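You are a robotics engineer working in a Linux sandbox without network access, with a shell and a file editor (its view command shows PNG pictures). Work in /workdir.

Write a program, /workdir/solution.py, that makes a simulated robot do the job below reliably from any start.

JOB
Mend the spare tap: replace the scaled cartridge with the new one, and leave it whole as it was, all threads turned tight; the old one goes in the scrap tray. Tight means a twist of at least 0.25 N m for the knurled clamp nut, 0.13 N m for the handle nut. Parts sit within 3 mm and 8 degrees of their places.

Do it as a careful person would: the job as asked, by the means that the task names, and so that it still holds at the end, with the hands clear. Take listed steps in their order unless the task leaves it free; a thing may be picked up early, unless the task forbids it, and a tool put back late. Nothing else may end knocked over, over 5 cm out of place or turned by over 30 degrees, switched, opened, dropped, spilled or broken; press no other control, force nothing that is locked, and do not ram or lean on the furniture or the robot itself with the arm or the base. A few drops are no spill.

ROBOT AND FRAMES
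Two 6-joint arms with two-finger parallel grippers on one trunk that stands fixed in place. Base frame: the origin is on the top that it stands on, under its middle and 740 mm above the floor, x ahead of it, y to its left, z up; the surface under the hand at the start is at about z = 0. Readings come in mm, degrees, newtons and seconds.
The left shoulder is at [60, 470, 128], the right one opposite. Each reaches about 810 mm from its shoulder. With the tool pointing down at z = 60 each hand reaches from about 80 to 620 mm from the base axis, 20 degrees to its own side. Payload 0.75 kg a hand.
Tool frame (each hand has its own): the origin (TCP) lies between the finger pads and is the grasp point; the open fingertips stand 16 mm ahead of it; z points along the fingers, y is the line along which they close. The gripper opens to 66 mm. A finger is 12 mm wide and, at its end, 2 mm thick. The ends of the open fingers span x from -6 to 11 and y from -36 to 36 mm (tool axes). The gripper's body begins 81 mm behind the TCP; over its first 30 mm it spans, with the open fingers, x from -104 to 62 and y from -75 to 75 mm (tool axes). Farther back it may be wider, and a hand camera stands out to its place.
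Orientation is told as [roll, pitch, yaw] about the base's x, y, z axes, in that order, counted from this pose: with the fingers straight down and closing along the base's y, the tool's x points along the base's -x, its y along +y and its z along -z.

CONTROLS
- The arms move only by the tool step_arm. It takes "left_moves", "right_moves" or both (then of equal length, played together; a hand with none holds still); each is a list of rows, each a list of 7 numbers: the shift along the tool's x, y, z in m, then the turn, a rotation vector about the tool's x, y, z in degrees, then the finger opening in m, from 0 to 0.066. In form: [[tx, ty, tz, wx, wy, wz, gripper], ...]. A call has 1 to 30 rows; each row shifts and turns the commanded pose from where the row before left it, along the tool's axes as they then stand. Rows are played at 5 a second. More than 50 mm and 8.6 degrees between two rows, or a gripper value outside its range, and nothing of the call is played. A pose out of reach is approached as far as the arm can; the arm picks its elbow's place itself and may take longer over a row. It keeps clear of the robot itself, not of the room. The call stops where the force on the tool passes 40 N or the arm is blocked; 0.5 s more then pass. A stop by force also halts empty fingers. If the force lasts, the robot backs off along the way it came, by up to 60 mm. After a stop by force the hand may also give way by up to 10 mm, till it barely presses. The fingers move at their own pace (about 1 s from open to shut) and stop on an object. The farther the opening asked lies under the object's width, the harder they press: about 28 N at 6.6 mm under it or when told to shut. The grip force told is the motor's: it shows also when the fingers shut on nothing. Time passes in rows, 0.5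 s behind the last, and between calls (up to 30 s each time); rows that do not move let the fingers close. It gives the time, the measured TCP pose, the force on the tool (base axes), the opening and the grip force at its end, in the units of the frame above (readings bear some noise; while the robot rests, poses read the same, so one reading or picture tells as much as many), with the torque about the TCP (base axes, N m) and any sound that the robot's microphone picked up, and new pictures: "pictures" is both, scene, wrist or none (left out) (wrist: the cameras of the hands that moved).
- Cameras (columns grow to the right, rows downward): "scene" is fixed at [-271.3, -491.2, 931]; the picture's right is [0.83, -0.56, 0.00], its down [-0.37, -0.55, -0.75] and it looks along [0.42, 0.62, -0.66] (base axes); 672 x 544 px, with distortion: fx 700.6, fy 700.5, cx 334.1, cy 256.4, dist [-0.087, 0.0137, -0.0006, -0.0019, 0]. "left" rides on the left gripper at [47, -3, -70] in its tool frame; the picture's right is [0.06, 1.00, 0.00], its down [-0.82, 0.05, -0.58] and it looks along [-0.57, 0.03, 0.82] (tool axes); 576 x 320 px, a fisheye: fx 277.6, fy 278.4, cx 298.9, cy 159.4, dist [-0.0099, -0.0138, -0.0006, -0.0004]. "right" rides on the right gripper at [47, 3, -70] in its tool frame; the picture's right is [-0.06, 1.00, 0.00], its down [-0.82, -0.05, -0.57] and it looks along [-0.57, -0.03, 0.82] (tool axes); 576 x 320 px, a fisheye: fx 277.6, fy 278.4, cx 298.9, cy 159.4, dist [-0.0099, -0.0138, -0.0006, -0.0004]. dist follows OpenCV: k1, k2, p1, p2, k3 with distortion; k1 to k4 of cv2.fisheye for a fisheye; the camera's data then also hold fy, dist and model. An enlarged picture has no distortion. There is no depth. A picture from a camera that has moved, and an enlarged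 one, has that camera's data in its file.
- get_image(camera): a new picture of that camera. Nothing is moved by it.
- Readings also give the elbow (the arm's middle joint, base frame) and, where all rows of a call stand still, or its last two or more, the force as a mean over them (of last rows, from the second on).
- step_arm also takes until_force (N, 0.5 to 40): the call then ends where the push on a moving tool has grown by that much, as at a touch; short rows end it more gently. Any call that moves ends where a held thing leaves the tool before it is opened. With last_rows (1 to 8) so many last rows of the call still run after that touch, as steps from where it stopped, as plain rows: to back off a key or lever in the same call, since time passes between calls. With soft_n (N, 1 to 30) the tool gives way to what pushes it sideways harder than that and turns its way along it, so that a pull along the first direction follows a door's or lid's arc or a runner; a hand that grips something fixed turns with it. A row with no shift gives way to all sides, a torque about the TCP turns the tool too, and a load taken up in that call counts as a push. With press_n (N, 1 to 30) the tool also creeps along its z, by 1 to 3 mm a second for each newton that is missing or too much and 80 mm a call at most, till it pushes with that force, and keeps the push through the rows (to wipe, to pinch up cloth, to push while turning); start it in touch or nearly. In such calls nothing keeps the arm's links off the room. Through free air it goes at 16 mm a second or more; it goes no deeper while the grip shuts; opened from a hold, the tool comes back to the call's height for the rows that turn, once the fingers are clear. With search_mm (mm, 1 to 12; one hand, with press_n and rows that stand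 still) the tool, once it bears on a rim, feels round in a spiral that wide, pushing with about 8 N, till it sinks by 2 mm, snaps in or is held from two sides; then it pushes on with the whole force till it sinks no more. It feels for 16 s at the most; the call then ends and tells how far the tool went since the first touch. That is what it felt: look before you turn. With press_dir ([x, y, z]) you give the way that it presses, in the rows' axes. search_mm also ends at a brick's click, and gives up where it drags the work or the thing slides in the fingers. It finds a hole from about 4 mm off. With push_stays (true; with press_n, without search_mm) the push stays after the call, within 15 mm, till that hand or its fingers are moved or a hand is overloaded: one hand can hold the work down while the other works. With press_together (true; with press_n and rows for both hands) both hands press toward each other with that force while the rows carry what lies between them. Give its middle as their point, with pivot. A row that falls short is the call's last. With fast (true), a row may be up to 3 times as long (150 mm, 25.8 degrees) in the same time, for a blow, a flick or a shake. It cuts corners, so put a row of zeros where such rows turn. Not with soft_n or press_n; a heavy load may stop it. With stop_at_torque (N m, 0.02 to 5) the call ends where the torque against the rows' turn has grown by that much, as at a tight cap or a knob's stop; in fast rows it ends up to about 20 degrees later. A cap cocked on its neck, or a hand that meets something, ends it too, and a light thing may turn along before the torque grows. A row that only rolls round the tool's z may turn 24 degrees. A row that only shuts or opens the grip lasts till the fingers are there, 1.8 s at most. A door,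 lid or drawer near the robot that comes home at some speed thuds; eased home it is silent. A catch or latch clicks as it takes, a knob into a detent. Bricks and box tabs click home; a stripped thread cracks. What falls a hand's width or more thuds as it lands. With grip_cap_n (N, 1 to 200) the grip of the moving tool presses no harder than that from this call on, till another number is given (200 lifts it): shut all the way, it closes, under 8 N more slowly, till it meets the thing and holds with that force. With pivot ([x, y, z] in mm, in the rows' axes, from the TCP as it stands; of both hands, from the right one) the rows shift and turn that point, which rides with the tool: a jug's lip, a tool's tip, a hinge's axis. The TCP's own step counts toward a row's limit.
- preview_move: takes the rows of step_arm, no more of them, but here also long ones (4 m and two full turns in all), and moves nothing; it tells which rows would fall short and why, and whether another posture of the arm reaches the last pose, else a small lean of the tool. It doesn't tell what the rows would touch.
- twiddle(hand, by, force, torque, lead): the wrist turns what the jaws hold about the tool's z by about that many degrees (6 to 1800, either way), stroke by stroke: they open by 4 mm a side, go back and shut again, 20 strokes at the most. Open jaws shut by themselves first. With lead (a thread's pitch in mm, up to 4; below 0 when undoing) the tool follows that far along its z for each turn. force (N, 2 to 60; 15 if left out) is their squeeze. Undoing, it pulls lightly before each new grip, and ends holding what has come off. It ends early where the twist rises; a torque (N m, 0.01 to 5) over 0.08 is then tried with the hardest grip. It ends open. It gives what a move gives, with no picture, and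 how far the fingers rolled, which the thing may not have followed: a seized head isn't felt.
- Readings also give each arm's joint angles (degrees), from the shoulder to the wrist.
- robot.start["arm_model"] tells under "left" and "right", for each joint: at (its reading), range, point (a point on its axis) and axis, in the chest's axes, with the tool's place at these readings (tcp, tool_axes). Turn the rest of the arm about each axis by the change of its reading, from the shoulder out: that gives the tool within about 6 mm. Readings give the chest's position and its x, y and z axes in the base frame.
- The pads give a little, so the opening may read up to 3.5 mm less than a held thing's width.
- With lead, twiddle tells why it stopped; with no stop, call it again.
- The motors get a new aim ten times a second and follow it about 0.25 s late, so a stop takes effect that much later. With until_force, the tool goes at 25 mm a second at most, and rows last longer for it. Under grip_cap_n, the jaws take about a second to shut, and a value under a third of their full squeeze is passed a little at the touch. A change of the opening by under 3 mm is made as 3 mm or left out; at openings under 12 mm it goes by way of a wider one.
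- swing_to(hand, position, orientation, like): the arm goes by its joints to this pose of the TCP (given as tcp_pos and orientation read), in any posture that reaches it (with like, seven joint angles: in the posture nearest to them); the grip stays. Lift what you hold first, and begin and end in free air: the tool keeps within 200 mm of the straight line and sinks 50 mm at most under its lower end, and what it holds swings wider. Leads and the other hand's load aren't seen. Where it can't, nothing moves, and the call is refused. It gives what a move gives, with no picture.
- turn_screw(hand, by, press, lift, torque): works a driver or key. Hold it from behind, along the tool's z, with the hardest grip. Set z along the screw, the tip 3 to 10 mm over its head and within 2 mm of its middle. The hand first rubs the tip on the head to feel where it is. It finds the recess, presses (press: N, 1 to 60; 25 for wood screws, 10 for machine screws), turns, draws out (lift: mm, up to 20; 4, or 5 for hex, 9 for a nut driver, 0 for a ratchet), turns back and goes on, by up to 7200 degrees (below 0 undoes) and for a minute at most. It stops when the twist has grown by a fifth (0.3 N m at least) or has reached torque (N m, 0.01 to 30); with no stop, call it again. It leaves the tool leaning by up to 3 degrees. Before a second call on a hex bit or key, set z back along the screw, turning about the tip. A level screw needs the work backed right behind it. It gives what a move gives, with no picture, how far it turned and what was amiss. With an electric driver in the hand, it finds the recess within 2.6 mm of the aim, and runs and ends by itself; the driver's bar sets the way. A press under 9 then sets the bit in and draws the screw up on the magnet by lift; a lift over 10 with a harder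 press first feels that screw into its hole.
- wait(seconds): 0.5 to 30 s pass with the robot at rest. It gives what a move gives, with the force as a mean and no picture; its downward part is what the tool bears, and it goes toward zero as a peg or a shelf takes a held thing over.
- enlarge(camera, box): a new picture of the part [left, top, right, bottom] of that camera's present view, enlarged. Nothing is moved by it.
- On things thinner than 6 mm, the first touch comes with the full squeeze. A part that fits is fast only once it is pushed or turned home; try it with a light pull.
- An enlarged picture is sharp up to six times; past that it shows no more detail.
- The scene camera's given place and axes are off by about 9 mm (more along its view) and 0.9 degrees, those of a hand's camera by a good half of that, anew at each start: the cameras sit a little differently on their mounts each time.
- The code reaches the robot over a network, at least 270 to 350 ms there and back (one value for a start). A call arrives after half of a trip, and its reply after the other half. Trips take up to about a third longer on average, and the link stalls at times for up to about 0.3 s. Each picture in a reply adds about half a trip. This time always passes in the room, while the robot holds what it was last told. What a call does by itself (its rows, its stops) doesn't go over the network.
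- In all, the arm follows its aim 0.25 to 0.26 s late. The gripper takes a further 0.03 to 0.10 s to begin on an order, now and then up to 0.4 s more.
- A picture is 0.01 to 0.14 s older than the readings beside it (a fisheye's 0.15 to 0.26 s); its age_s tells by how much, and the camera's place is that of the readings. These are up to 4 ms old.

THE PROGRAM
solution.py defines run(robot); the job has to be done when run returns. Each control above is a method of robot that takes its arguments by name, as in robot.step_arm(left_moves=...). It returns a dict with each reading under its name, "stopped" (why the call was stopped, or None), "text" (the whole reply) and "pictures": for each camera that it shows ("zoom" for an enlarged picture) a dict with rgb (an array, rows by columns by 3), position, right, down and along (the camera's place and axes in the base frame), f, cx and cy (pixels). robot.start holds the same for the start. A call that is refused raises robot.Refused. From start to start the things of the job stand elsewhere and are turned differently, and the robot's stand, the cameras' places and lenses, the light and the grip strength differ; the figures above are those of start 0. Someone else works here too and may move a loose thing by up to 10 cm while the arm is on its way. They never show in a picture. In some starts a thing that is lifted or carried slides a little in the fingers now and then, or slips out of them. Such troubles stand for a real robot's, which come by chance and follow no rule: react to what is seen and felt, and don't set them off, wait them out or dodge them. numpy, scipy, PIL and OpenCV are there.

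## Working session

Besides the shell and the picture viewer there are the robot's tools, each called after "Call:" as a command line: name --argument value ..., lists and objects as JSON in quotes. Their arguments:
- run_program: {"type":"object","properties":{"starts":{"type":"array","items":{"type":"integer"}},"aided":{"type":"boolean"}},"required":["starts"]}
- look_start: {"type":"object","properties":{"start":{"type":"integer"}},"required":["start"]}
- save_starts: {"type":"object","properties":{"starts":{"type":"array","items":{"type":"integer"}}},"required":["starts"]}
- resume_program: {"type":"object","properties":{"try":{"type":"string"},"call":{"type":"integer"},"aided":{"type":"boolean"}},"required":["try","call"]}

Start 0 reads:
t: 0.0
left_tcp_pos: [332.8, 463.1, 292.7]
left_orientation: [0.1, 0.8, 0.1]
left_contact_force: [0.4, -1.0, -0.1]
left_moment: [0.02, -0.01, -0.03]
left_grip_width: 66.0
left_grip_force: 0.0
left_joint angles: [1.6, -14.7, 0.0, 93.3, -0.1, 102.2, 1.5]
left_elbow: [42.0, 470.0, 432.9]
right_tcp_pos: [300.7, -470.2, 325.3]
right_orientation: [-0.1, 0.6, 0.1]
right_contact_force: [-1.2, -0.1, 0.0]
right_moment: [-0.05, -0.02, 0.03]
right_grip_width: 66.0
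right_grip_force: 0.1
right_joint angles: [0.0, -19.1, 0.0, 90.8, -0.1, 109.0, -0.2]
right_elbow: [18.2, -470.1, 430.9]
chest position: [0.1, 0.0, 128.0]
chest axes: [[1.0, 0.0, 0.0], [0.0, 1.0, 0.0], [0.0, 0.0, 1.0]]
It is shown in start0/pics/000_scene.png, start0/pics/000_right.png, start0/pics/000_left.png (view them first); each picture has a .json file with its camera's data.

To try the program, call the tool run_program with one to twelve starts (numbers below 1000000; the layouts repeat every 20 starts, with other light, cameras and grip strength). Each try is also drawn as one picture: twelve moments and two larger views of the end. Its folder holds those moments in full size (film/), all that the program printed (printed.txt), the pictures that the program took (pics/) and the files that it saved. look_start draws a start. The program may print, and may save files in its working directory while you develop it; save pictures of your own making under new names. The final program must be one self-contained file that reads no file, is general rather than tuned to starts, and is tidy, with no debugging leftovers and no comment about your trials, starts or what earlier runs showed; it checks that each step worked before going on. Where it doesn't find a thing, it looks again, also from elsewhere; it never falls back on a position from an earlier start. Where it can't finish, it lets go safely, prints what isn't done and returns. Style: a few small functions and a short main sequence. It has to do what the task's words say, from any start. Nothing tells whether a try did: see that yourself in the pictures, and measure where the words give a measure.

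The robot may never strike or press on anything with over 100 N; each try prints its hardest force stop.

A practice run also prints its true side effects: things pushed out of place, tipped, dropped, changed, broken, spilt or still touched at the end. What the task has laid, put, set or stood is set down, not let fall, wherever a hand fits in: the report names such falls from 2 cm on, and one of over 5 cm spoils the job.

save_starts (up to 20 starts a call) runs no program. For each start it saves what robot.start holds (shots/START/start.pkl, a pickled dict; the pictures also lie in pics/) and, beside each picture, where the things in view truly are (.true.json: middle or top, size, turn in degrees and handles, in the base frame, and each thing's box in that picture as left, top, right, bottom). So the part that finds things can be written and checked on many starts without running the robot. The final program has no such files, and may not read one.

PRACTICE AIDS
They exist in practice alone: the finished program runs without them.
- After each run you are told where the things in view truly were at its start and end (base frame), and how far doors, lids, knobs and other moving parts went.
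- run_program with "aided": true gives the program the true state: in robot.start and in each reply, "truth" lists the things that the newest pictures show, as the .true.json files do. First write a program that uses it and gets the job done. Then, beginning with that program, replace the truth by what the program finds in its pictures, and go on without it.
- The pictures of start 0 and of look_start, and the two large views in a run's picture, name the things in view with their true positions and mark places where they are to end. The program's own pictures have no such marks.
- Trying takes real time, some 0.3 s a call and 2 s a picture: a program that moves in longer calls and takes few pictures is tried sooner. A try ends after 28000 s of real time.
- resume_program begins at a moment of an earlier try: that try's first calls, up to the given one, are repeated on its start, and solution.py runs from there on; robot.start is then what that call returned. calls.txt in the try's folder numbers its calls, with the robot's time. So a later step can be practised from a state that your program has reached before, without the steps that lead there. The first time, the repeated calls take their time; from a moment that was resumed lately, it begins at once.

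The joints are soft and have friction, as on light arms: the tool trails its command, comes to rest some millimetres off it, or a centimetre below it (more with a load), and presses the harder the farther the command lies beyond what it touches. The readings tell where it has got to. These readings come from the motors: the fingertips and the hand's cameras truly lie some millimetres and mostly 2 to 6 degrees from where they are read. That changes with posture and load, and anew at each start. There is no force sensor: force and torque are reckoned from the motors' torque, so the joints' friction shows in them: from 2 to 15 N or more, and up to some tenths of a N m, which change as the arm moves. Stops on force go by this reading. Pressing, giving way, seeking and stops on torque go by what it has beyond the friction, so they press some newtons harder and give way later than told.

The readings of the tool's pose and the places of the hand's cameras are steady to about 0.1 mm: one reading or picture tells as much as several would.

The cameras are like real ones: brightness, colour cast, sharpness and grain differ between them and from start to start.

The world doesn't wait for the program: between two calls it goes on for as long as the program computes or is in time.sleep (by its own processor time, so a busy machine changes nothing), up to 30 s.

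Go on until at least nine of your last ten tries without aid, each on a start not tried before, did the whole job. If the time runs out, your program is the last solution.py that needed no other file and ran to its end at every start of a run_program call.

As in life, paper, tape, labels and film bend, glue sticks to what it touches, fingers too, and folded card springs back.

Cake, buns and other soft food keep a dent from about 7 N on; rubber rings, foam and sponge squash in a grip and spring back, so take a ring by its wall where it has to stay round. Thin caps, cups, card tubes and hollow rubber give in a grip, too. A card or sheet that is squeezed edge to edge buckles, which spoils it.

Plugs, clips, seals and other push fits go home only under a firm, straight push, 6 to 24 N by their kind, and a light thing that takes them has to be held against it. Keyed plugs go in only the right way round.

```bash
cd /workdir; ls -laR . | head -60; for f in start0/pics/*.json; do echo $f; cat $f; echo; done; nproc; free -g; python3 -c "import cv2, scipy, numpy; print(cv2.__version__, scipy.__version__, numpy.__version__)"
```

```text
.:
total 16
drwxr-xr-x  4 agent agent 4096 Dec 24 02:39 .
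drwxr-xr-x 22 root  root  4096 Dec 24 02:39 ..
drwxr-xr-x  2 agent agent 4096 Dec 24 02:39 pics
drwxr-xr-x  3 agent agent 4096 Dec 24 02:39 start0

./pics:
total 8
drwxr-xr-x 2 agent agent 4096 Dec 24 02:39 .
drwxr-xr-x 4 agent agent 4096 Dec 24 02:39 ..

./start0:
total 12
drwxr-xr-x 3 agent agent 4096 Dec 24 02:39 .
drwxr-xr-x 4 agent agent 4096 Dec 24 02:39 ..
drwxr-xr-x 2 agent agent 4096 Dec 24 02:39 pics

./start0/pics:
total 1072
drwxr-xr-x 2 agent agent   4096 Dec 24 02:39 .
drwxr-xr-x 3 agent agent   4096 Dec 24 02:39 ..
-rw-r--r-- 1 agent agent    274 Jan  1  1970 000_left.json
-rw-r--r-- 1 agent agent 249566 Jan  1  1970 000_left.png
-rw-r--r-- 1 agent agent    276 Jan  1  1970 000_right.json
-rw-r--r-- 1 agent agent 316933 Jan  1  1970 000_right.png
-rw-r--r-- 1 agent agent    276 Jan  1  1970 000_scene.json
-rw-r--r-- 1 agent agent 505302 Jan  1  1970 000_scene.png
start0/pics/000_left.json
{"position": [287.1, 460.6, 362.8], "right": [-0.0611, 0.9982, 0.0022], "down": [0.8248, 0.0492, 0.5633], "along": [0.5621, 0.0363, -0.8263], "f": 277.6, "cx": 298.9, "cy": 159.4, "fy": 278.4, "dist": [-0.0099, -0.0138, -0.0006, -0.0004], "model": "fisheye", "age_s": 0.212}
start0/pics/000_right.json
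{"position": [253.6, -468.1, 396.1], "right": [0.0573, 0.9984, -0.0034], "down": [0.8232, -0.0453, 0.5661], "along": [0.565, -0.0353, -0.8244], "f": 277.6, "cx": 298.9, "cy": 159.4, "fy": 278.4, "dist": [-0.0099, -0.0138, -0.0006, -0.0004], "model": "fisheye", "age_s": 0.229}
start0/pics/000_scene.json
{"position": [-271.3, -491.2, 931.0], "right": [0.8272, -0.5619, 0.0], "down": [-0.3723, -0.5481, -0.7489], "along": [0.4208, 0.6195, -0.6626], "f": 700.6, "cx": 334.1, "cy": 256.4, "fy": 700.5, "dist": [-0.087, 0.0137, -0.0006, -0.0019, 0], "model": "radial", "age_s": 0.022}
2
               total        used        free      shared  buff/cache   available
Mem:               3           0           3           0           0           3
Swap:              0           0           0
4.12.0 1.16.1 2.3.5
```

View /workdir/start0/pics/000_scene.png

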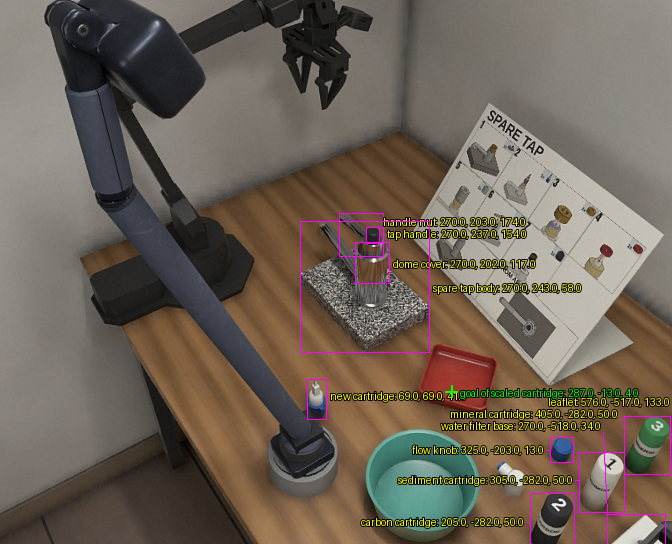

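View /workdir/start0/pics/000_right.png

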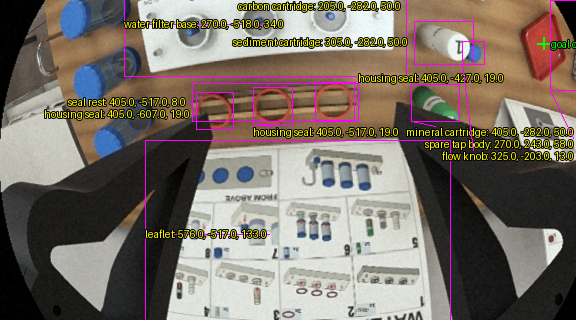

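View /workdir/start0/pics/000_left.png

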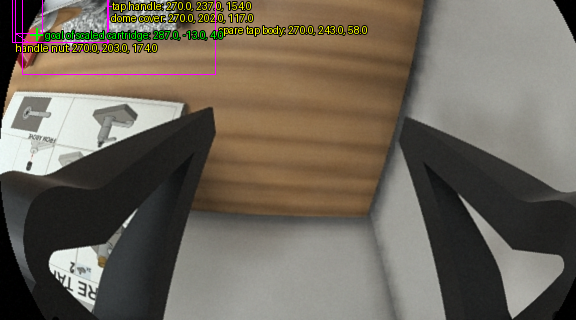

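Call:
save_starts --starts '[0,1,2,3,4,5,6,7,8,9,10,11,12,13,14,15,16,17,18,19]'

```text
shots/0: start.pkl, pics/000_scene.true.json, pics/000_right.true.json, pics/000_left.true.json
shots/1: start.pkl, pics/000_scene.true.json, pics/000_right.true.json, pics/000_left.true.json
shots/2: start.pkl, pics/000_scene.true.json, pics/000_right.true.json, pics/000_left.true.json
shots/3: start.pkl, pics/000_scene.true.json, pics/000_right.true.json, pics/000_left.true.json
shots/4: start.pkl, pics/000_scene.true.json, pics/000_right.true.json, pics/000_left.true.json
shots/5: start.pkl, pics/000_scene.true.json, pics/000_right.true.json, pics/000_left.true.json
shots/6: start.pkl, pics/000_scene.true.json, pics/000_right.true.json, pics/000_left.true.json
shots/7: start.pkl, pics/000_scene.true.json, pics/000_right.true.json, pics/000_left.true.json
shots/8: start.pkl, pics/000_scene.true.json, pics/000_right.true.json, pics/000_left.true.json
shots/9: start.pkl, pics/000_scene.true.json, pics/000_right.true.json, pics/000_left.true.json
shots/10: start.pkl, pics/000_scene.true.json, pics/000_right.true.json, pics/000_left.true.json
shots/11: start.pkl, pics/000_scene.true.json, pics/000_right.true.json, pics/000_left.true.json
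shots/12: start.pkl, pics/000_scene.true.json, pics/000_right.true.json, pics/000_left.true.json
shots/13: start.pkl, pics/000_scene.true.json, pics/000_right.true.json, pics/000_left.true.json
shots/14: start.pkl, pics/000_scene.true.json, pics/000_right.true.json, pics/000_left.true.json
shots/15: start.pkl, pics/000_scene.true.json, pics/000_right.true.json, pics/000_left.true.json
shots/16: start.pkl, pics/000_scene.true.json, pics/000_right.true.json, pics/000_left.true.json
shots/17: start.pkl, pics/000_scene.true.json, pics/000_right.true.json, pics/000_left.true.json
shots/18: start.pkl, pics/000_scene.true.json, pics/000_right.true.json, pics/000_left.true.json
shots/19: start.pkl, pics/000_scene.true.json, pics/000_right.true.json, pics/000_left.true.json
```

Call:
look_start --start 1

```text
t: 0.0
left_tcp_pos: [313.1, 278.1, 326.8]
left_orientation: [0.5, 0.5, 0.0]
left_contact_force: [-0.2, -0.8, -0.8]
left_moment: [0.0, -0.02, 0.03]
left_grip_width: 66.0
left_grip_force: 0.1
left_joint angles: [37.2, -4.6, 0.0, 76.2, -0.1, 109.1, 37.1]
left_elbow: [88.0, 449.1, 432.0]
right_tcp_pos: [300.7, -469.9, 325.2]
right_orientation: [-0.1, 0.7, 0.0]
right_contact_force: [0.6, -0.3, -0.1]
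right_moment: [0.01, -0.03, 0.01]
right_grip_width: 66.0
right_grip_force: 0.0
right_joint angles: [0.1, -19.1, 0.0, 90.8, -0.1, 109.0, 0.1]
right_elbow: [18.1, -470.0, 431.0]
chest position: [0.1, 0.0, 128.1]
chest axes: [[1.0, 0.0, 0.0], [0.0, 1.0, 0.0], [0.0, 0.0, 1.0]]
pictures: runs/002_start1/pics/000_scene.png, runs/002_start1/pics/000_right.png, runs/002_start1/pics/000_left.png
```

```bash
cd /workdir; cat shots/0/pics/000_scene.true.json; echo; python3 -c "
import pickle
d=pickle.load(open('shots/0/start.pkl','rb'))
for k,v in d.items():
    if k!='pictures': print(k, v)
print({k:{a:(b if a!='rgb' else b.shape) for a,b in v.items()} for k,v in d['pictures'].items()})
"; ls shots/0/pics
```

```text
{"time_s": 0.0, "things": [{"name": "new cartridge", "centre": [69.0, 69.0, 41.0], "size": [30.0, 34.0, 81.0], "yaw": -1.0, "tilt": 0, "foot_top_z": [0.0, 81.0], "box": [307, 379, 326, 419]}, {"name": "tap handle", "centre": [270.0, 237.0, 154.0], "size": [33.0, 101.0, 22.0], "yaw": -180.0, "tilt": 0, "foot_top_z": [143.0, 165.0], "box": [339, 213, 383, 256]}, {"name": "dome cover", "centre": [270.0, 202.0, 117.0], "size": [54.0, 54.0, 50.0], "yaw": 180.0, "tilt": 0, "foot_top_z": [92.0, 143.0], "box": [355, 242, 389, 283]}, {"name": "handle nut", "centre": [270.0, 203.0, 174.0], "size": [22.0, 22.0, 18.0], "yaw": -180.0, "tilt": 0, "foot_top_z": [165.0, 183.0], "box": [366, 227, 379, 243]}, {"name": "scrap", "top": [287.0, -13.0, 4.0], "size": [104.0, 104.0], "yaw": 125.0}, {"name": "water filter base", "centre": [270.0, -518.0, 34.0], "size": [340.0, 110.0, 68.0], "yaw": -90.0, "tilt": 0, "foot_top_z": [0.0, 68.0], "box": [607, 514, 665, 548]}, {"name": "housing seal", "centre": [405.0, -427.0, 19.0], "size": [55.0, 55.0, 5.0], "yaw": -90.0, "tilt": 0, "foot_top_z":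 [16.0, 21.0]}, {"name": "housing seal", "centre": [405.0, -517.0, 19.0], "size": [55.0, 55.0, 5.0], "yaw": -90.0, "tilt": 0, "foot_top_z": [16.0, 21.0]}, {"name": "sediment cartridge", "centre": [305.0, -282.0, 50.0], "size": [35.0, 35.0, 100.0], "yaw": -90.0, "tilt": 0, "foot_top_z": [0.0, 100.0], "box": [579, 452, 624, 512]}, {"name": "seal rest", "centre": [405.0, -517.0, 8.0], "size": [250.0, 44.0, 16.0], "yaw": -90.0, "tilt": 0, "foot_top_z": [0.0, 16.0]}, {"name": "carbon cartridge", "centre": [205.0, -282.0, 50.0], "size": [35.0, 35.0, 100.0], "yaw": -90.0, "tilt": 0, "foot_top_z": [0.0, 100.0], "box": [530, 493, 574, 550]}, {"name": "mineral cartridge", "centre": [405.0, -282.0, 50.0], "size": [35.0, 35.0, 100.0], "yaw": -90.0, "tilt": 0, "foot_top_z": [0.0, 100.0], "box": [624, 416, 670, 474]}, {"name": "housing seal", "centre": [405.0, -607.0, 19.0], "size": [55.0, 55.0, 5.0], "yaw": -90.0, "tilt": 0, "foot_top_z": [16.0, 21.0]}, {"name": "spare tap body", "centre": [270.0, 243.0, 58.0], "size": [140.0, 241.0, 116.0], "yaw": 180.0, "tilt": 0, "foot_top_z": [0.0, 116.0], "box": [300, 221, 429, 352]}, {"name": "leaflet", "centre": [576.0, -517.0, 133.0], "size": [420.0, 193.0, 265.0], "yaw": -90.0, "tilt": 0, "foot_top_z": [0.0, 265.0], "box": [681, 433, 694, 460]}, {"name": "flow knob", "centre": [325.0, -203.0, 13.0], "size": [28.0, 28.0, 26.0], "yaw": -90.0, "tilt": 0, "foot_top_z": [0.0, 26.0], "box": [550, 437, 573, 462]}]}
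stopped None
text t: 0.0
left_tcp_pos: [332.8, 463.1, 292.7]
left_orientation: [0.1, 0.8, 0.1]
left_contact_force: [0.4, -1.0, -0.1]
left_moment: [0.02, -0.01, -0.03]
left_grip_width: 66.0
left_grip_force: 0.0
left_joint angles: [1.6, -14.7, 0.0, 93.3, -0.1, 102.2, 1.5]
left_elbow: [42.0, 470.0, 432.9]
right_tcp_pos: [300.7, -470.2, 325.3]
right_orientation: [-0.1, 0.6, 0.1]
right_contact_force: [-1.2, -0.1, 0.0]
right_moment: [-0.05, -0.02, 0.03]
right_grip_width: 66.0
right_grip_force: 0.1
right_joint angles: [0.0, -19.1, 0.0, 90.8, -0.1, 109.0, -0.2]
right_elbow: [18.2, -470.1, 430.9]
chest position: [0.1, 0.0, 128.0]
chest axes: [[1.0, 0.0, 0.0], [0.0, 1.0, 0.0], [0.0, 0.0, 1.0]]
t 0.0
left_tcp_pos [332.8, 463.1, 292.7]
left_orientation [0.1, 0.8, 0.1]
left_contact_force [0.4, -1.0, -0.1]
left_moment [0.02, -0.01, -0.03]
left_grip_width 66.0
left_grip_force 0.0
left_joint angles [1.6, -14.7, 0.0, 93.3, -0.1, 102.2, 1.5]
left_elbow [42.0, 470.0, 432.9]
right_tcp_pos [300.7, -470.2, 325.3]
right_orientation [-0.1, 0.6, 0.1]
right_contact_force [-1.2, -0.1, 0.0]
right_moment [-0.05, -0.02, 0.03]
right_grip_width 66.0
right_grip_force 0.1
right_joint angles [0.0, -19.1, 0.0, 90.8, -0.1, 109.0, -0.2]
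right_elbow [18.2, -470.1, 430.9]
chest position [0.1, 0.0, 128.0]
chest axes [[1.0, 0.0, 0.0], [0.0, 1.0, 0.0], [0.0, 0.0, 1.0]]
arm_model {'left': {'at': [1.55, -14.67, 0.0, 93.29, -0.11, 102.22, 1.54], 'range': [[-175.0, 175.0], [-104.0, 70.0], [0.0, 0.0], [2.0, 178.0], [-175.0, 175.0], [-105.0, 126.0], [-175.0, 175.0]], 'point': [[60.0, 470.0, -48.0], [60.0, 470.0, 0.0], [60.0, 470.0, 0.0], [41.6, 470.5, 305.3], [237.6, 465.2, 344.8], [335.6, 462.5, 364.5], [334.1, 462.8, 259.8]], 'axis': [[0.0, 0.0, -1.0], [0.0271, 0.9996, 0.0], [0.0, 0.0, 0.0], [0.0271, 0.9996, 0.0], [-0.98, 0.0266, -0.1973], [0.0267, 0.9996, 0.0019], [0.0146, -0.0023, 0.9999]], 'slides': [False, False, False, False, False, False, False], 'tcp': [332.8, 463.0, 164.8], 'tool_axes': [[-0.9999, -0.001, 0.0138], [-0.0009, 1.0, 0.0023], [-0.0138, 0.0023, -0.9999]]}, 'right': {'at': [0.0, -19.1, 0.0, 90.81, -0.11, 108.96, -0.17], 'range': [[-175.0, 175.0], [-104.0, 70.0], [0.0, 0.0], [2.0, 178.0], [-175.0, 175.0], [-105.0, 126.0], [-175.0, 175.0]], 'point': [[60.0, -470.0, -48.0], [60.0, -470.0, 0.0], [60.0, -470.0, 0.0], [18.1, -470.0, 303.0], [208.0, -470.0, 365.8], [302.9, -470.0, 397.2], [301.7, -470.2, 292.4]], 'axis': [[0.0, 0.0, 1.0], [-0.0001, 1.0, 0.0], [0.0, 0.0, 0.0], [-0.0001, 1.0, 0.0], [0.9495, 0.0001, 0.3139], [0.0005, 1.0, -0.0018], [-0.0116, -0.0018, -0.9999]], 'slides': [False, False, False, False, False, False, False], 'tcp': [300.7, -470.3, 197.4], 'tool_axes': [[-0.9999, -0.0016, 0.0108], [-0.0016, 1.0, -0.0018], [-0.0108, -0.0018, -0.9999]]}}
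{'scene': {'position': array([-271.3, -491.2,  931. ]), 'right': array([ 0.8272, -0.5619,  0.    ]), 'down': array([-0.3723, -0.5481, -0.7489]), 'along': array([ 0.4208,  0.6195, -0.6626]), 'f': 700.6, 'cx': 334.1, 'cy': 256.4, 'fy': 700.5, 'dist': array([-0.087 ,  0.0137, -0.0006, -0.0019,  0.    ]), 'model': 'radial', 'age_s': 0.022, 'rgb': (544, 672, 3)}, 'right': {'position': array([ 253.6, -468.1,  396.1]), 'right': array([ 0.0573,  0.9984, -0.0034]), 'down': array([ 0.8232, -0.0453,  0.5661]), 'along': array([ 0.565 , -0.0353, -0.8244]), 'f': 277.6, 'cx': 298.9, 'cy': 159.4, 'fy': 278.4, 'dist': array([-0.0099, -0.0138, -0.0006, -0.0004]), 'model': 'fisheye', 'age_s': 0.229, 'rgb': (320, 576, 3)}, 'left': {'position': array([287.1, 460.6, 362.8]), 'right': array([-0.0611,  0.9982,  0.0022]), 'down': array([0.8248, 0.0492, 0.5633]), 'along': array([ 0.5621,  0.0363, -0.8263]), 'f': 277.6, 'cx': 298.9, 'cy': 159.4, 'fy': 278.4, 'dist': array([-0.0099, -0.0138, -0.0006, -0.0004]), 'model': 'fisheye', 'age_s': 0.212, 'rgb': (320, 576, 3)}}
000_left.json
000_left.png
000_left.true.json
000_right.json
000_right.png
000_right.true.json
000_scene.json
000_scene.png
000_scene.true.json
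```

```bash
cd /workdir; mkdir -p tmp; python3 -c "
import cv2, numpy as np
for g in range(5):
    ims=[cv2.imread(f'shots/{i}/pics/000_scene.png') for i in range(g*4,g*4+4)]
    for i,im in enumerate(ims): cv2.putText(im,str(g*4+i),(5,25),0,0.9,(0,255,255),2)
    cv2.imwrite(f'tmp/m{g}.png',np.vstack([np.hstack(ims[:2]),np.hstack(ims[2:])]))
"
```

```text
(no output)
```

View /workdir/tmp/m0.png

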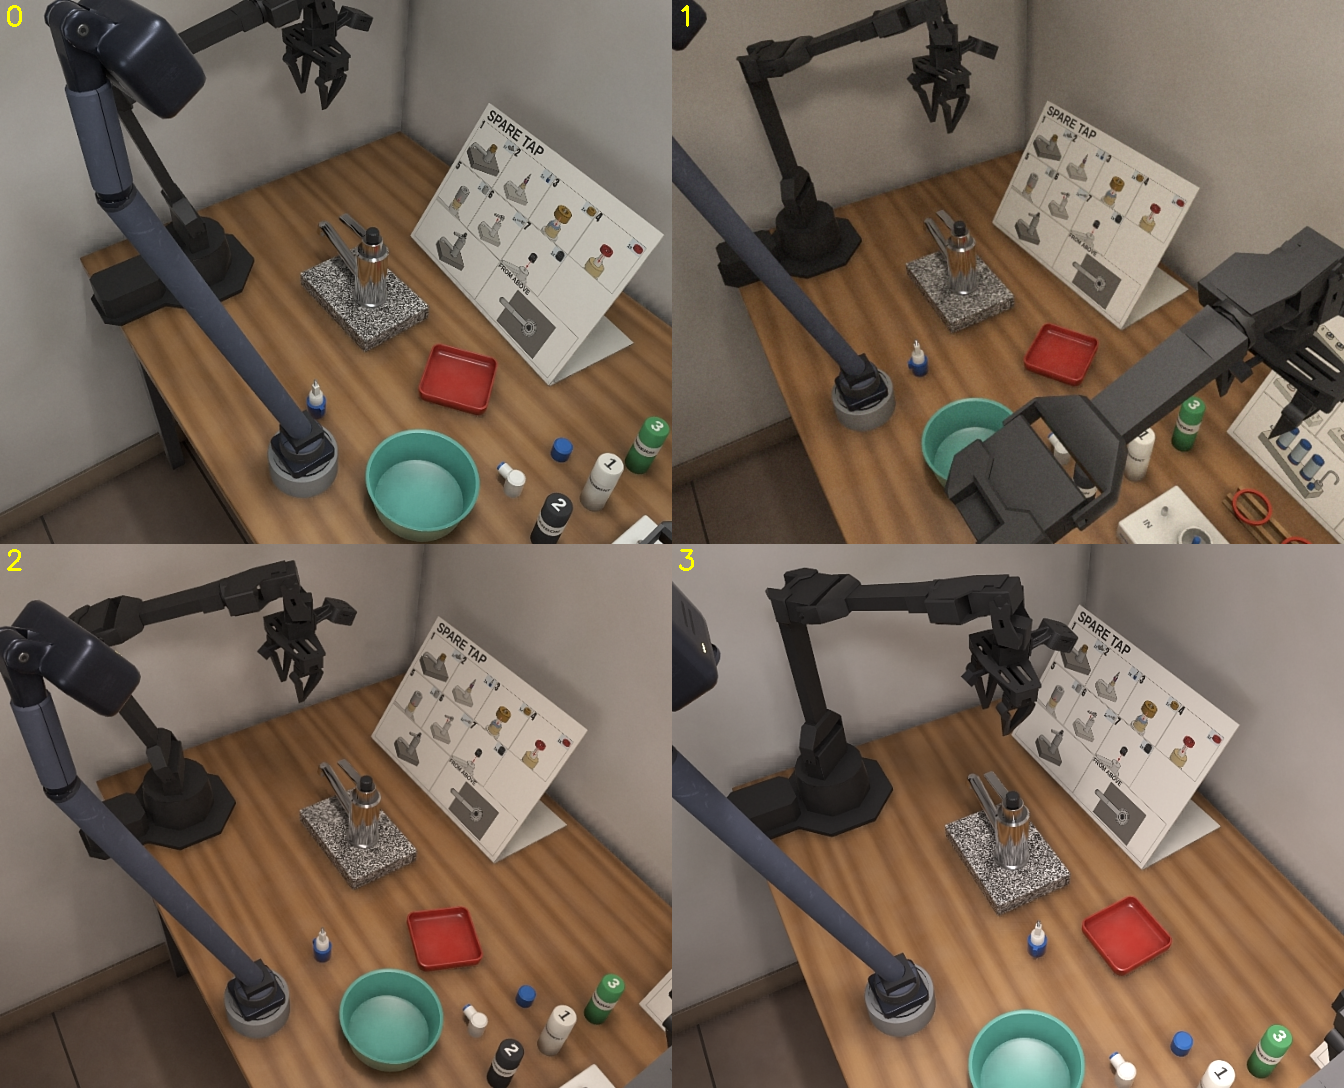

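```bash
cd /workdir; python3 -c "
import json,pickle
for i in range(20):
    T={}
    for c in ['scene','left','right']:
        for t in json.load(open(f'shots/{i}/pics/000_{c}.true.json'))['things']:
            T.setdefault(t['name'],t)
    d=pickle.load(open(f'shots/{i}/start.pkl','rb'))
    s=f'{i:2d} '
    for n in ['new cartridge','handle nut','tap handle','spare tap body','scrap']:
        t=T.get(n)
        s+=f\"{n[:6]} {[int(v) for v in t.get('centre',t.get('top'))]} {t['yaw']:.0f} | \" if t else 'none | '
    print(s, d['left_tcp_pos'], d['pictures']['scene']['position'], round(d['pictures']['scene']['f']))
    if i==19: print(T.keys())
"
cat > solution.py <<'E'
import numpy as np
def run(robot):
    for box in ([410,95,540,215],[490,150,670,300],[415,170,545,290],[470,230,620,390],[295,200,435,355],[335,205,405,315],[295,370,340,425]):
        r=robot.enlarge(camera='scene',box=box)
        print(r['text'], r['pictures']['zoom']['rgb'].shape)
E
```

```text
 0 new ca [69, 69, 41] -1 | handle [270, 203, 174] -180 | tap ha [270, 237, 154] -180 | spare  [270, 243, 58] 180 | scrap [287, -13, 4] 125 |  [332.8, 463.1, 292.7] [-271.3 -491.2  931. ] 701
 1 new ca [110, 24, 41] -101 | handle [270, 153, 174] -180 | tap ha [270, 187, 154] -180 | spare  [270, 193, 58] 180 | scrap [343, -82, 4] -56 |  [313.1, 278.1, 326.8] [-140.4 -681.8  881.1] 638
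 2 new ca [136, 37, 41] -163 | handle [320, 203, 174] -180 | tap ha [320, 237, 154] -180 | spare  [320, 243, 58] 180 | scrap [327, -46, 4] -112 |  [272.0, 373.1, 293.3] [-181.6 -504.7 1019. ] 701
 3 new ca [224, -13, 41] -42 | handle [270, 153, 174] -180 | tap ha [270, 187, 154] -180 | spare  [270, 193, 58] 180 | scrap [361, -62, 4] -88 |  [279.3, 216.8, 292.4] [-113.4 -525.9  974.5] 701
 4 new ca [154, 23, 41] -43 | handle [270, 153, 174] -180 | tap ha [270, 187, 154] -180 | spare  [270, 193, 58] 180 | scrap [299, -78, 4] 133 |  [315.3, 348.3, 334.1] [-262.2 -696.7  793.7] 643
 5 new ca [170, 42, 41] 70 | handle [270, 203, 174] -180 | tap ha [270, 237, 154] -180 | spare  [270, 243, 58] 180 | scrap [314, -1, 4] -40 |  [288.7, 303.1, 338.1] [-164.7 -707.7  836.1] 662
 6 new ca [128, -53, 41] 131 | handle [270, 153, 174] -180 | tap ha [270, 187, 154] -180 | spare  [270, 193, 58] 180 | scrap [338, -22, 4] -85 |  [316.7, 273.9, 292.9] [-224.7 -730.5  762.9] 654
 7 new ca [264, -24, 41] 81 | handle [320, 153, 174] -180 | tap ha [320, 187, 154] -180 | spare  [320, 193, 58] 180 | scrap [428, -22, 4] -104 |  [314.8, 275.7, 333.5] [-173.8 -626.8  845. ] 668
 8 new ca [340, 70, 41] -11 | handle [270, 203, 174] -180 | tap ha [270, 237, 154] -180 | spare  [270, 243, 58] 180 | scrap [304, -42, 4] -96 |  [321.8, 385.0, 343.4] [-264.1 -473.4  866.9] 701
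 9 new ca [312, 60, 41] -24 | handle [320, 203, 174] -180 | tap ha [320, 237, 154] -180 | spare  [320, 243, 58] 180 | scrap [331, -80, 4] -99 |  [358.9, 321.5, 292.4] [-261.9 -403.6  935.1] 701
10 new ca [228, 84, 41] -152 | handle [320, 203, 174] -180 | tap ha [320, 237, 154] -180 | spare  [320, 243, 58] 180 | scrap [367, 1, 4] 32 |  [349.5, 476.1, 293.4] [-159.7 -447.6  938.7] 701
11 new ca [317, -165, 41] -58 | handle [320, 153, 174] -180 | tap ha [320, 187, 154] -180 | spare  [320, 193, 58] 180 | scrap [377, -1, 4] -89 |  [327.2, 260.0, 292.2] [  21.6 -517.6  919.4] 575
12 new ca [116, 133, 41] 31 | handle [270, 153, 174] -180 | tap ha [270, 187, 154] -180 | spare  [270, 193, 58] 180 | scrap [285, -81, 4] 127 |  [302.2, 362.0, 328.4] [-181.7  -65.7 1092.1] 560
13 new ca [165, -1, 41] 175 | handle [270, 153, 174] -180 | tap ha [270, 187, 154] -180 | spare  [270, 193, 58] 180 | scrap [292, -111, 4] 130 |  [302.2, 289.3, 293.4] [-163.1 -669.   826.2] 639
14 new ca [148, 34, 41] 169 | handle [270, 203, 174] -180 | tap ha [270, 237, 154] -180 | spare  [270, 243, 58] 180 | scrap [285, 8, 4] -88 |  [323.0, 502.7, 314.2] [-179.9 -589.2  870.8] 701
15 new ca [171, 22, 41] 54 | handle [270, 153, 174] -180 | tap ha [270, 187, 154] -180 | spare  [270, 193, 58] 180 | scrap [310, -29, 4] -117 |  [319.6, 269.1, 292.6] [-100.3 -666.1  869. ] 678
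16 new ca [135, 90, 41] 161 | handle [270, 203, 174] -180 | tap ha [270, 237, 154] -180 | spare  [270, 243, 58] 180 | scrap [259, 28, 4] 177 |  [302.5, 362.6, 326.1] [-169.5  158.  1077.6] 569
17 new ca [244, -3, 41] 26 | handle [270, 153, 174] -180 | tap ha [270, 187, 154] -180 | spare  [270, 193, 58] 180 | scrap [345, -19, 4] -100 |  [293.1, 299.4, 359.8] [-201.1  298.2  937. ] 652
18 new ca [101, 46, 41] 108 | handle [270, 153, 174] -180 | tap ha [270, 187, 154] -180 | spare  [270, 193, 58] 180 | scrap [323, -38, 4] -68 |  [306.8, 284.5, 293.1] [-132.9 -729.3  832.7] 633
19 new ca [100, 96, 41] -179 | handle [270, 153, 174] -180 | tap ha [270, 187, 154] -180 | spare  [270, 193, 58] 180 | scrap [276, -46, 4] -80 |  [369.6, 404.9, 292.8] [-164.6 -292.7 1126.5] 621
dict_keys(['new cartridge', 'tap handle', 'dome cover', 'handle nut', 'scrap', 'leaflet', 'sediment cartridge', 'water filter base', 'carbon cartridge', 'mineral cartridge', 'housing seal', 'seal rest', 'spare tap body'])
```

Call:
run_program --starts '[0]' --aided true

```text
start 0: the program ran to its end; ended at 4 s after 7 calls; force stops 0; side effects: none; picture: runs/003_start0/film.png
truly, at the start (base frame, mm): new cartridge middle [69.0, 69.0, 41.0], turned -1.0 degrees; tap handle middle [270.0, 237.0, 154.0], turned -180.0 degrees; dome cover middle [270.0, 202.0, 117.0], turned 180.0 degrees; handle nut middle [270.0, 203.0, 174.0], turned -180.0 degrees; scrap top [287.0, -13.0, 4.0], turned 125.0 degrees; water filter base middle [270.0, -518.0, 34.0], turned -90.0 degrees; housing seal middle [405.0, -427.0, 19.0], turned -90.0 degrees; housing seal middle [405.0, -517.0, 19.0], turned -90.0 degrees; sediment cartridge middle [305.0, -282.0, 50.0], turned -90.0 degrees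; seal rest middle [405.0, -517.0, 8.0], turned -90.0 degrees; carbon cartridge middle [205.0, -282.0, 50.0], turned -90.0 degrees; mineral cartridge middle [405.0, -282.0, 50.0], turned -90.0 degrees; housing seal middle [405.0, -607.0, 19.0], turned -90.0 degrees; spare tap body middle [270.0, 243.0, 58.0], turned 180.0 degrees; leaflet middle [576.0, -517.0, 133.0], turned -90.0 degrees; flow knob middle [325.0, -203.0, 13.0], turned -90.0 degrees
truly, at the end (base frame, mm): new cartridge middle [69.0, 69.0, 41.0], turned -1.0 degrees; tap handle middle [270.0, 237.0, 154.0], turned -180.0 degrees; dome cover middle [270.0, 202.0, 117.0], turned 180.0 degrees; handle nut middle [270.0, 203.0, 174.0], turned -180.0 degrees; scrap top [287.0, -13.0, 4.0], turned 125.0 degrees; water filter base middle [270.0, -518.0, 34.0], turned -90.0 degrees; housing seal middle [405.0, -427.0, 19.0], turned -90.0 degrees; housing seal middle [405.0, -517.0, 19.0], turned -90.0 degrees; sediment cartridge middle [305.0, -282.0, 50.0], turned -90.0 degrees; seal rest middle [405.0, -517.0, 8.0], turned -90.0 degrees; carbon cartridge middle [205.0, -282.0, 50.0], turned -90.0 degrees; mineral cartridge middle [405.0, -282.0, 50.0], turned -90.0 degrees; housing seal middle [405.0, -607.0, 19.0], turned -90.0 degrees; spare tap body middle [270.0, 243.0, 58.0], turned 180.0 degrees; leaflet middle [576.0, -517.0, 133.0], turned -90.0 degrees; flow knob middle [325.0, -203.0, 13.0], turned -90.0 degrees
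4.46 times; it has an f, cx and cy of its own (544, 672, 3)
3.54 times; it has an f, cx and cy of its own (544, 672, 3)
4.49 times; it has an f, cx and cy of its own (544, 672, 3)
3.34 times; it has an f, cx and cy of its own (544, 672, 3)
3.50 times; it has an f, cx and cy of its own (544, 672, 3)
4.93 times; it has an f, cx and cy of its own (544, 672, 3)
9.77 times; it has an f, cx and cy of its own (544, 672, 3)
```

```bash
cd /workdir; ls runs/003_start0 runs/003_start0/pics; cat runs/003_start0/calls.txt; python3 -c "
import cv2, numpy as np,glob
f=sorted(glob.glob('runs/003_start0/pics/*zoom*.png'))
ims=[cv2.imread(x) for x in f]
cv2.imwrite('tmp/a.png',np.vstack([np.hstack(ims[:2]),np.hstack(ims[2:4])]))
cv2.imwrite('tmp/b.png',np.hstack(ims[4:]))
"
```

```text
runs/003_start0:
calls.txt
film
film.png
pics
printed.txt
solution.py

runs/003_start0/pics:
000_left.json
000_left.png
000_right.json
000_right.png
000_scene.json
000_scene.png
001_zoom.json
001_zoom.png
002_zoom.json
002_zoom.png
003_zoom.json
003_zoom.png
004_zoom.json
004_zoom.png
005_zoom.json
005_zoom.png
006_zoom.json
006_zoom.png
007_zoom.json
007_zoom.png
1 0.3 s enlarge
2 0.9 s enlarge
3 1.4 s enlarge
4 2.0 s enlarge
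5 2.6 s enlarge
6 3.1 s enlarge
7 3.7 s enlarge
```

View /workdir/tmp/a.png

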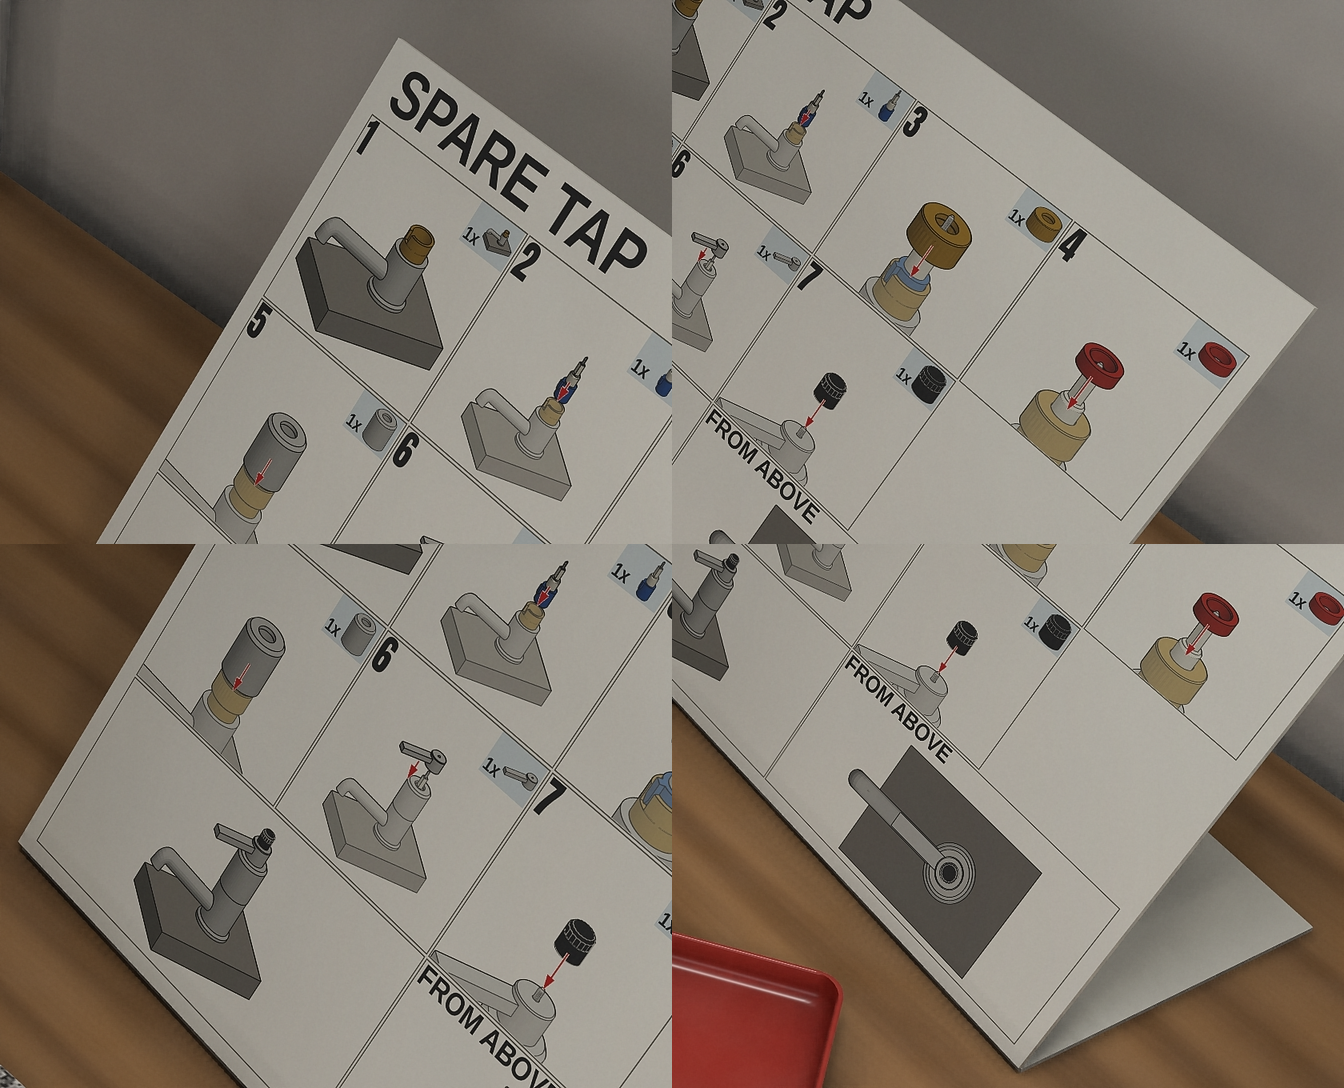

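View /workdir/tmp/b.png

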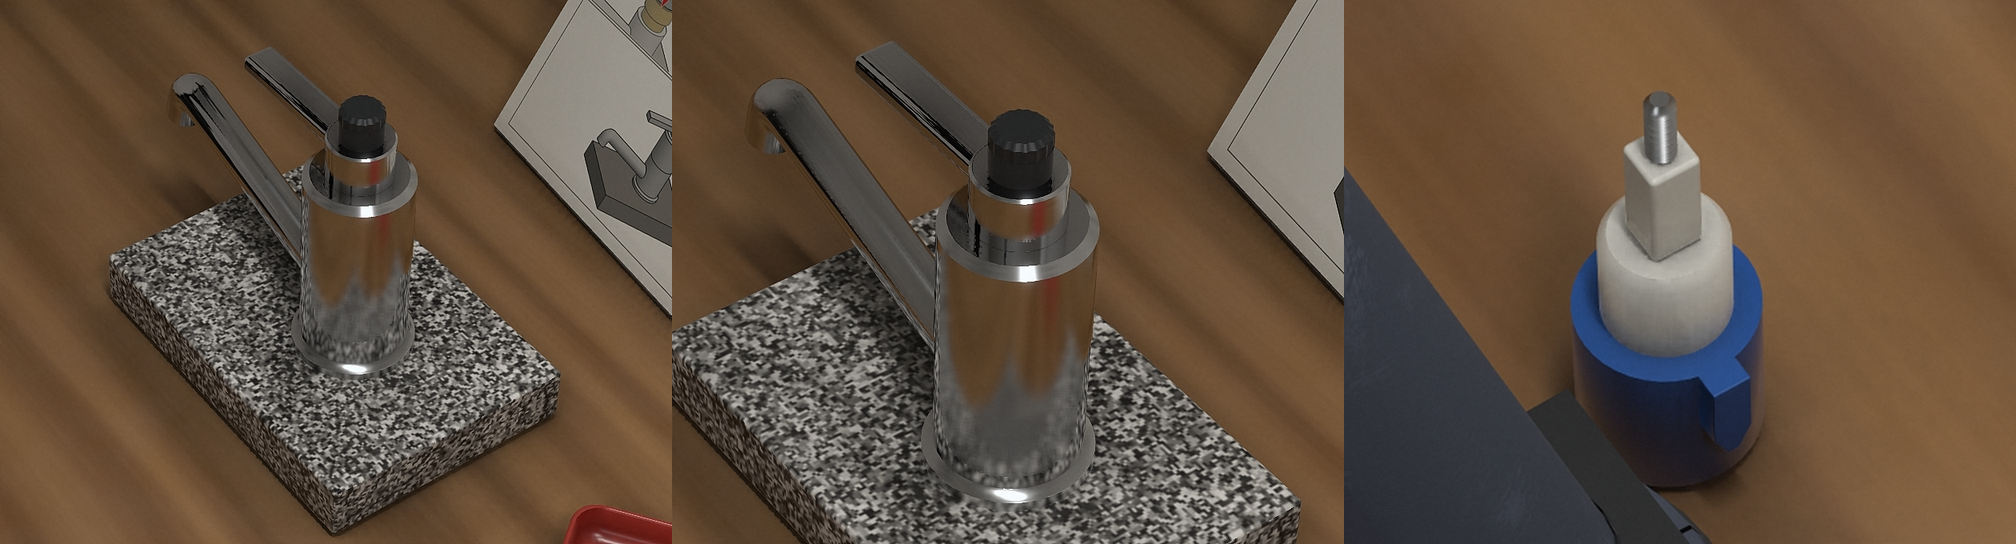

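```bash
cd /workdir; mkdir -p dev; cat > dev/base.py <<'E'
import pickle
import numpy as np, cv2
from scipy.spatial.transform import Rotation as Rot
np.set_printoptions(precision=2, suppress=True, linewidth=160)
DOWN = np.diag([-1.0, 1.0, -1.0])
LOG=[]
def rpy(o): return Rot.from_euler('xyz', o, degrees=True).as_matrix() @ DOWN
def torpy(R): return Rot.from_matrix(R @ DOWN).as_euler('xyz', degrees=True)
class Arm:
    def __init__(s, robot, side):
        s.robot, s.side = robot, side
        s.r = robot.start
        if side+'_tcp_pos' not in s.r: s.r = robot.wait(seconds=0.5)
        s.grip = 0.066 if s.r[side+'_grip_force'] < 3 else 0.0
    @property
    def p(s): return np.array(s.r[s.side+'_tcp_pos'])
    @property
    def R(s): return rpy(s.r[s.side+'_orientation'])
    @property
    def q(s): return np.array(s.r[s.side+'_joint angles'])
    def call(s, name, tag='', **k):
        r = getattr(s.robot, name)(**k)
        LOG.append((name, tag, k, r))
        if s.side+'_tcp_pos' in r:
            s.r = r
            g=lambda n: np.array(r[s.side+'_'+n])
            print(len(LOG), name, tag, 't', r['t'], 'p', s.p, 'o', g('orientation'), 'F', g('contact_force'), 'M', g('moment'), 'w', g('grip_width'), g('grip_force'), 'q', s.q, r['stopped'] or '')
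            extra=[l for l in r['text'].split('\n') if not l.startswith(('t:','left_','right_','chest','pictures'))]
            if extra: print('   ', extra)
        return r
    def rows(s, rows, tag='', **k):
        return s.call('step_arm', tag, **{s.side+'_moves': [list(map(float,x)) for x in rows]}, **k)
    def move(s, p=None, R=None, step=25., still=1, tag='', **k):
        p = s.p if p is None else np.array(p, float)
        R = s.R if R is None else R
        d = p - s.p; w = Rot.from_matrix(s.R.T @ R).as_rotvec(degrees=True)
        n = int(max(np.linalg.norm(d)/step, np.linalg.norm(w)/8.0)) + 1
        rows=[]; Q = s.R
        for i in range(n):
            rows.append([*(Q.T @ d / n / 1000), *(w/n), s.grip]); Q = Q @ Rot.from_rotvec(w/n, degrees=True).as_matrix()
        rows += [[0]*6+[s.grip]]*still
        while len(rows)>30:
            s.rows(rows[:30], tag); rows=rows[30:]
        return s.rows(rows, tag, **k)
    def pic(s, tag='', cam=None): return s.call('get_image', tag, camera=cam or s.side)['pictures'][cam or s.side]
    def zoom(s, box, tag='', cam=None): return s.call('enlarge', tag, camera=cam or s.side, box=[int(b) for b in box])['pictures']['zoom']
def dump(robot):
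    pickle.dump((robot.start, LOG), open('log.pkl','wb'))
E
cat > dev/e1.py <<'E'
def run(robot):
    try: main(robot)
    finally: dump(robot)
def main(robot):
    a=Arm(robot,'left')
    T={t['name']:t for t in robot.start['truth']}
    c=np.array(T['handle nut']['centre'])
    a.rows([[0]*6+[0.066]],'zero')
    a.rows([[0]*6+[0.066]],'zero')
    tgt=[c[0],c[1],240]
    for i in range(3): a.move(tgt,rpy([0,0,0]),tag='go')
    a.pic('yaw0'); a.zoom([200,0,400,120])
    for y in (45,90,45,0,-45,-90,-135,-180):
        d=y-torpy(a.R)[2]
        n=int(abs(d)/20)+1
        a.rows([[0,0,0,0,0,-d/n,0.066]]*n+[[0]*6+[0.066]],f'yaw{y}',pictures='wrist')
    a.move(tgt,rpy([0,0,-90]))
    for ax in range(3):
        for sg in (1,-1):
            for i in range(6):
                row=[0]*6+[0.066]; row[ax]=sg*0.001
                a.rows([row],f'ax{ax} {sg}')
E
cat dev/base.py dev/e1.py > solution.py
```

```text
(no output)
```

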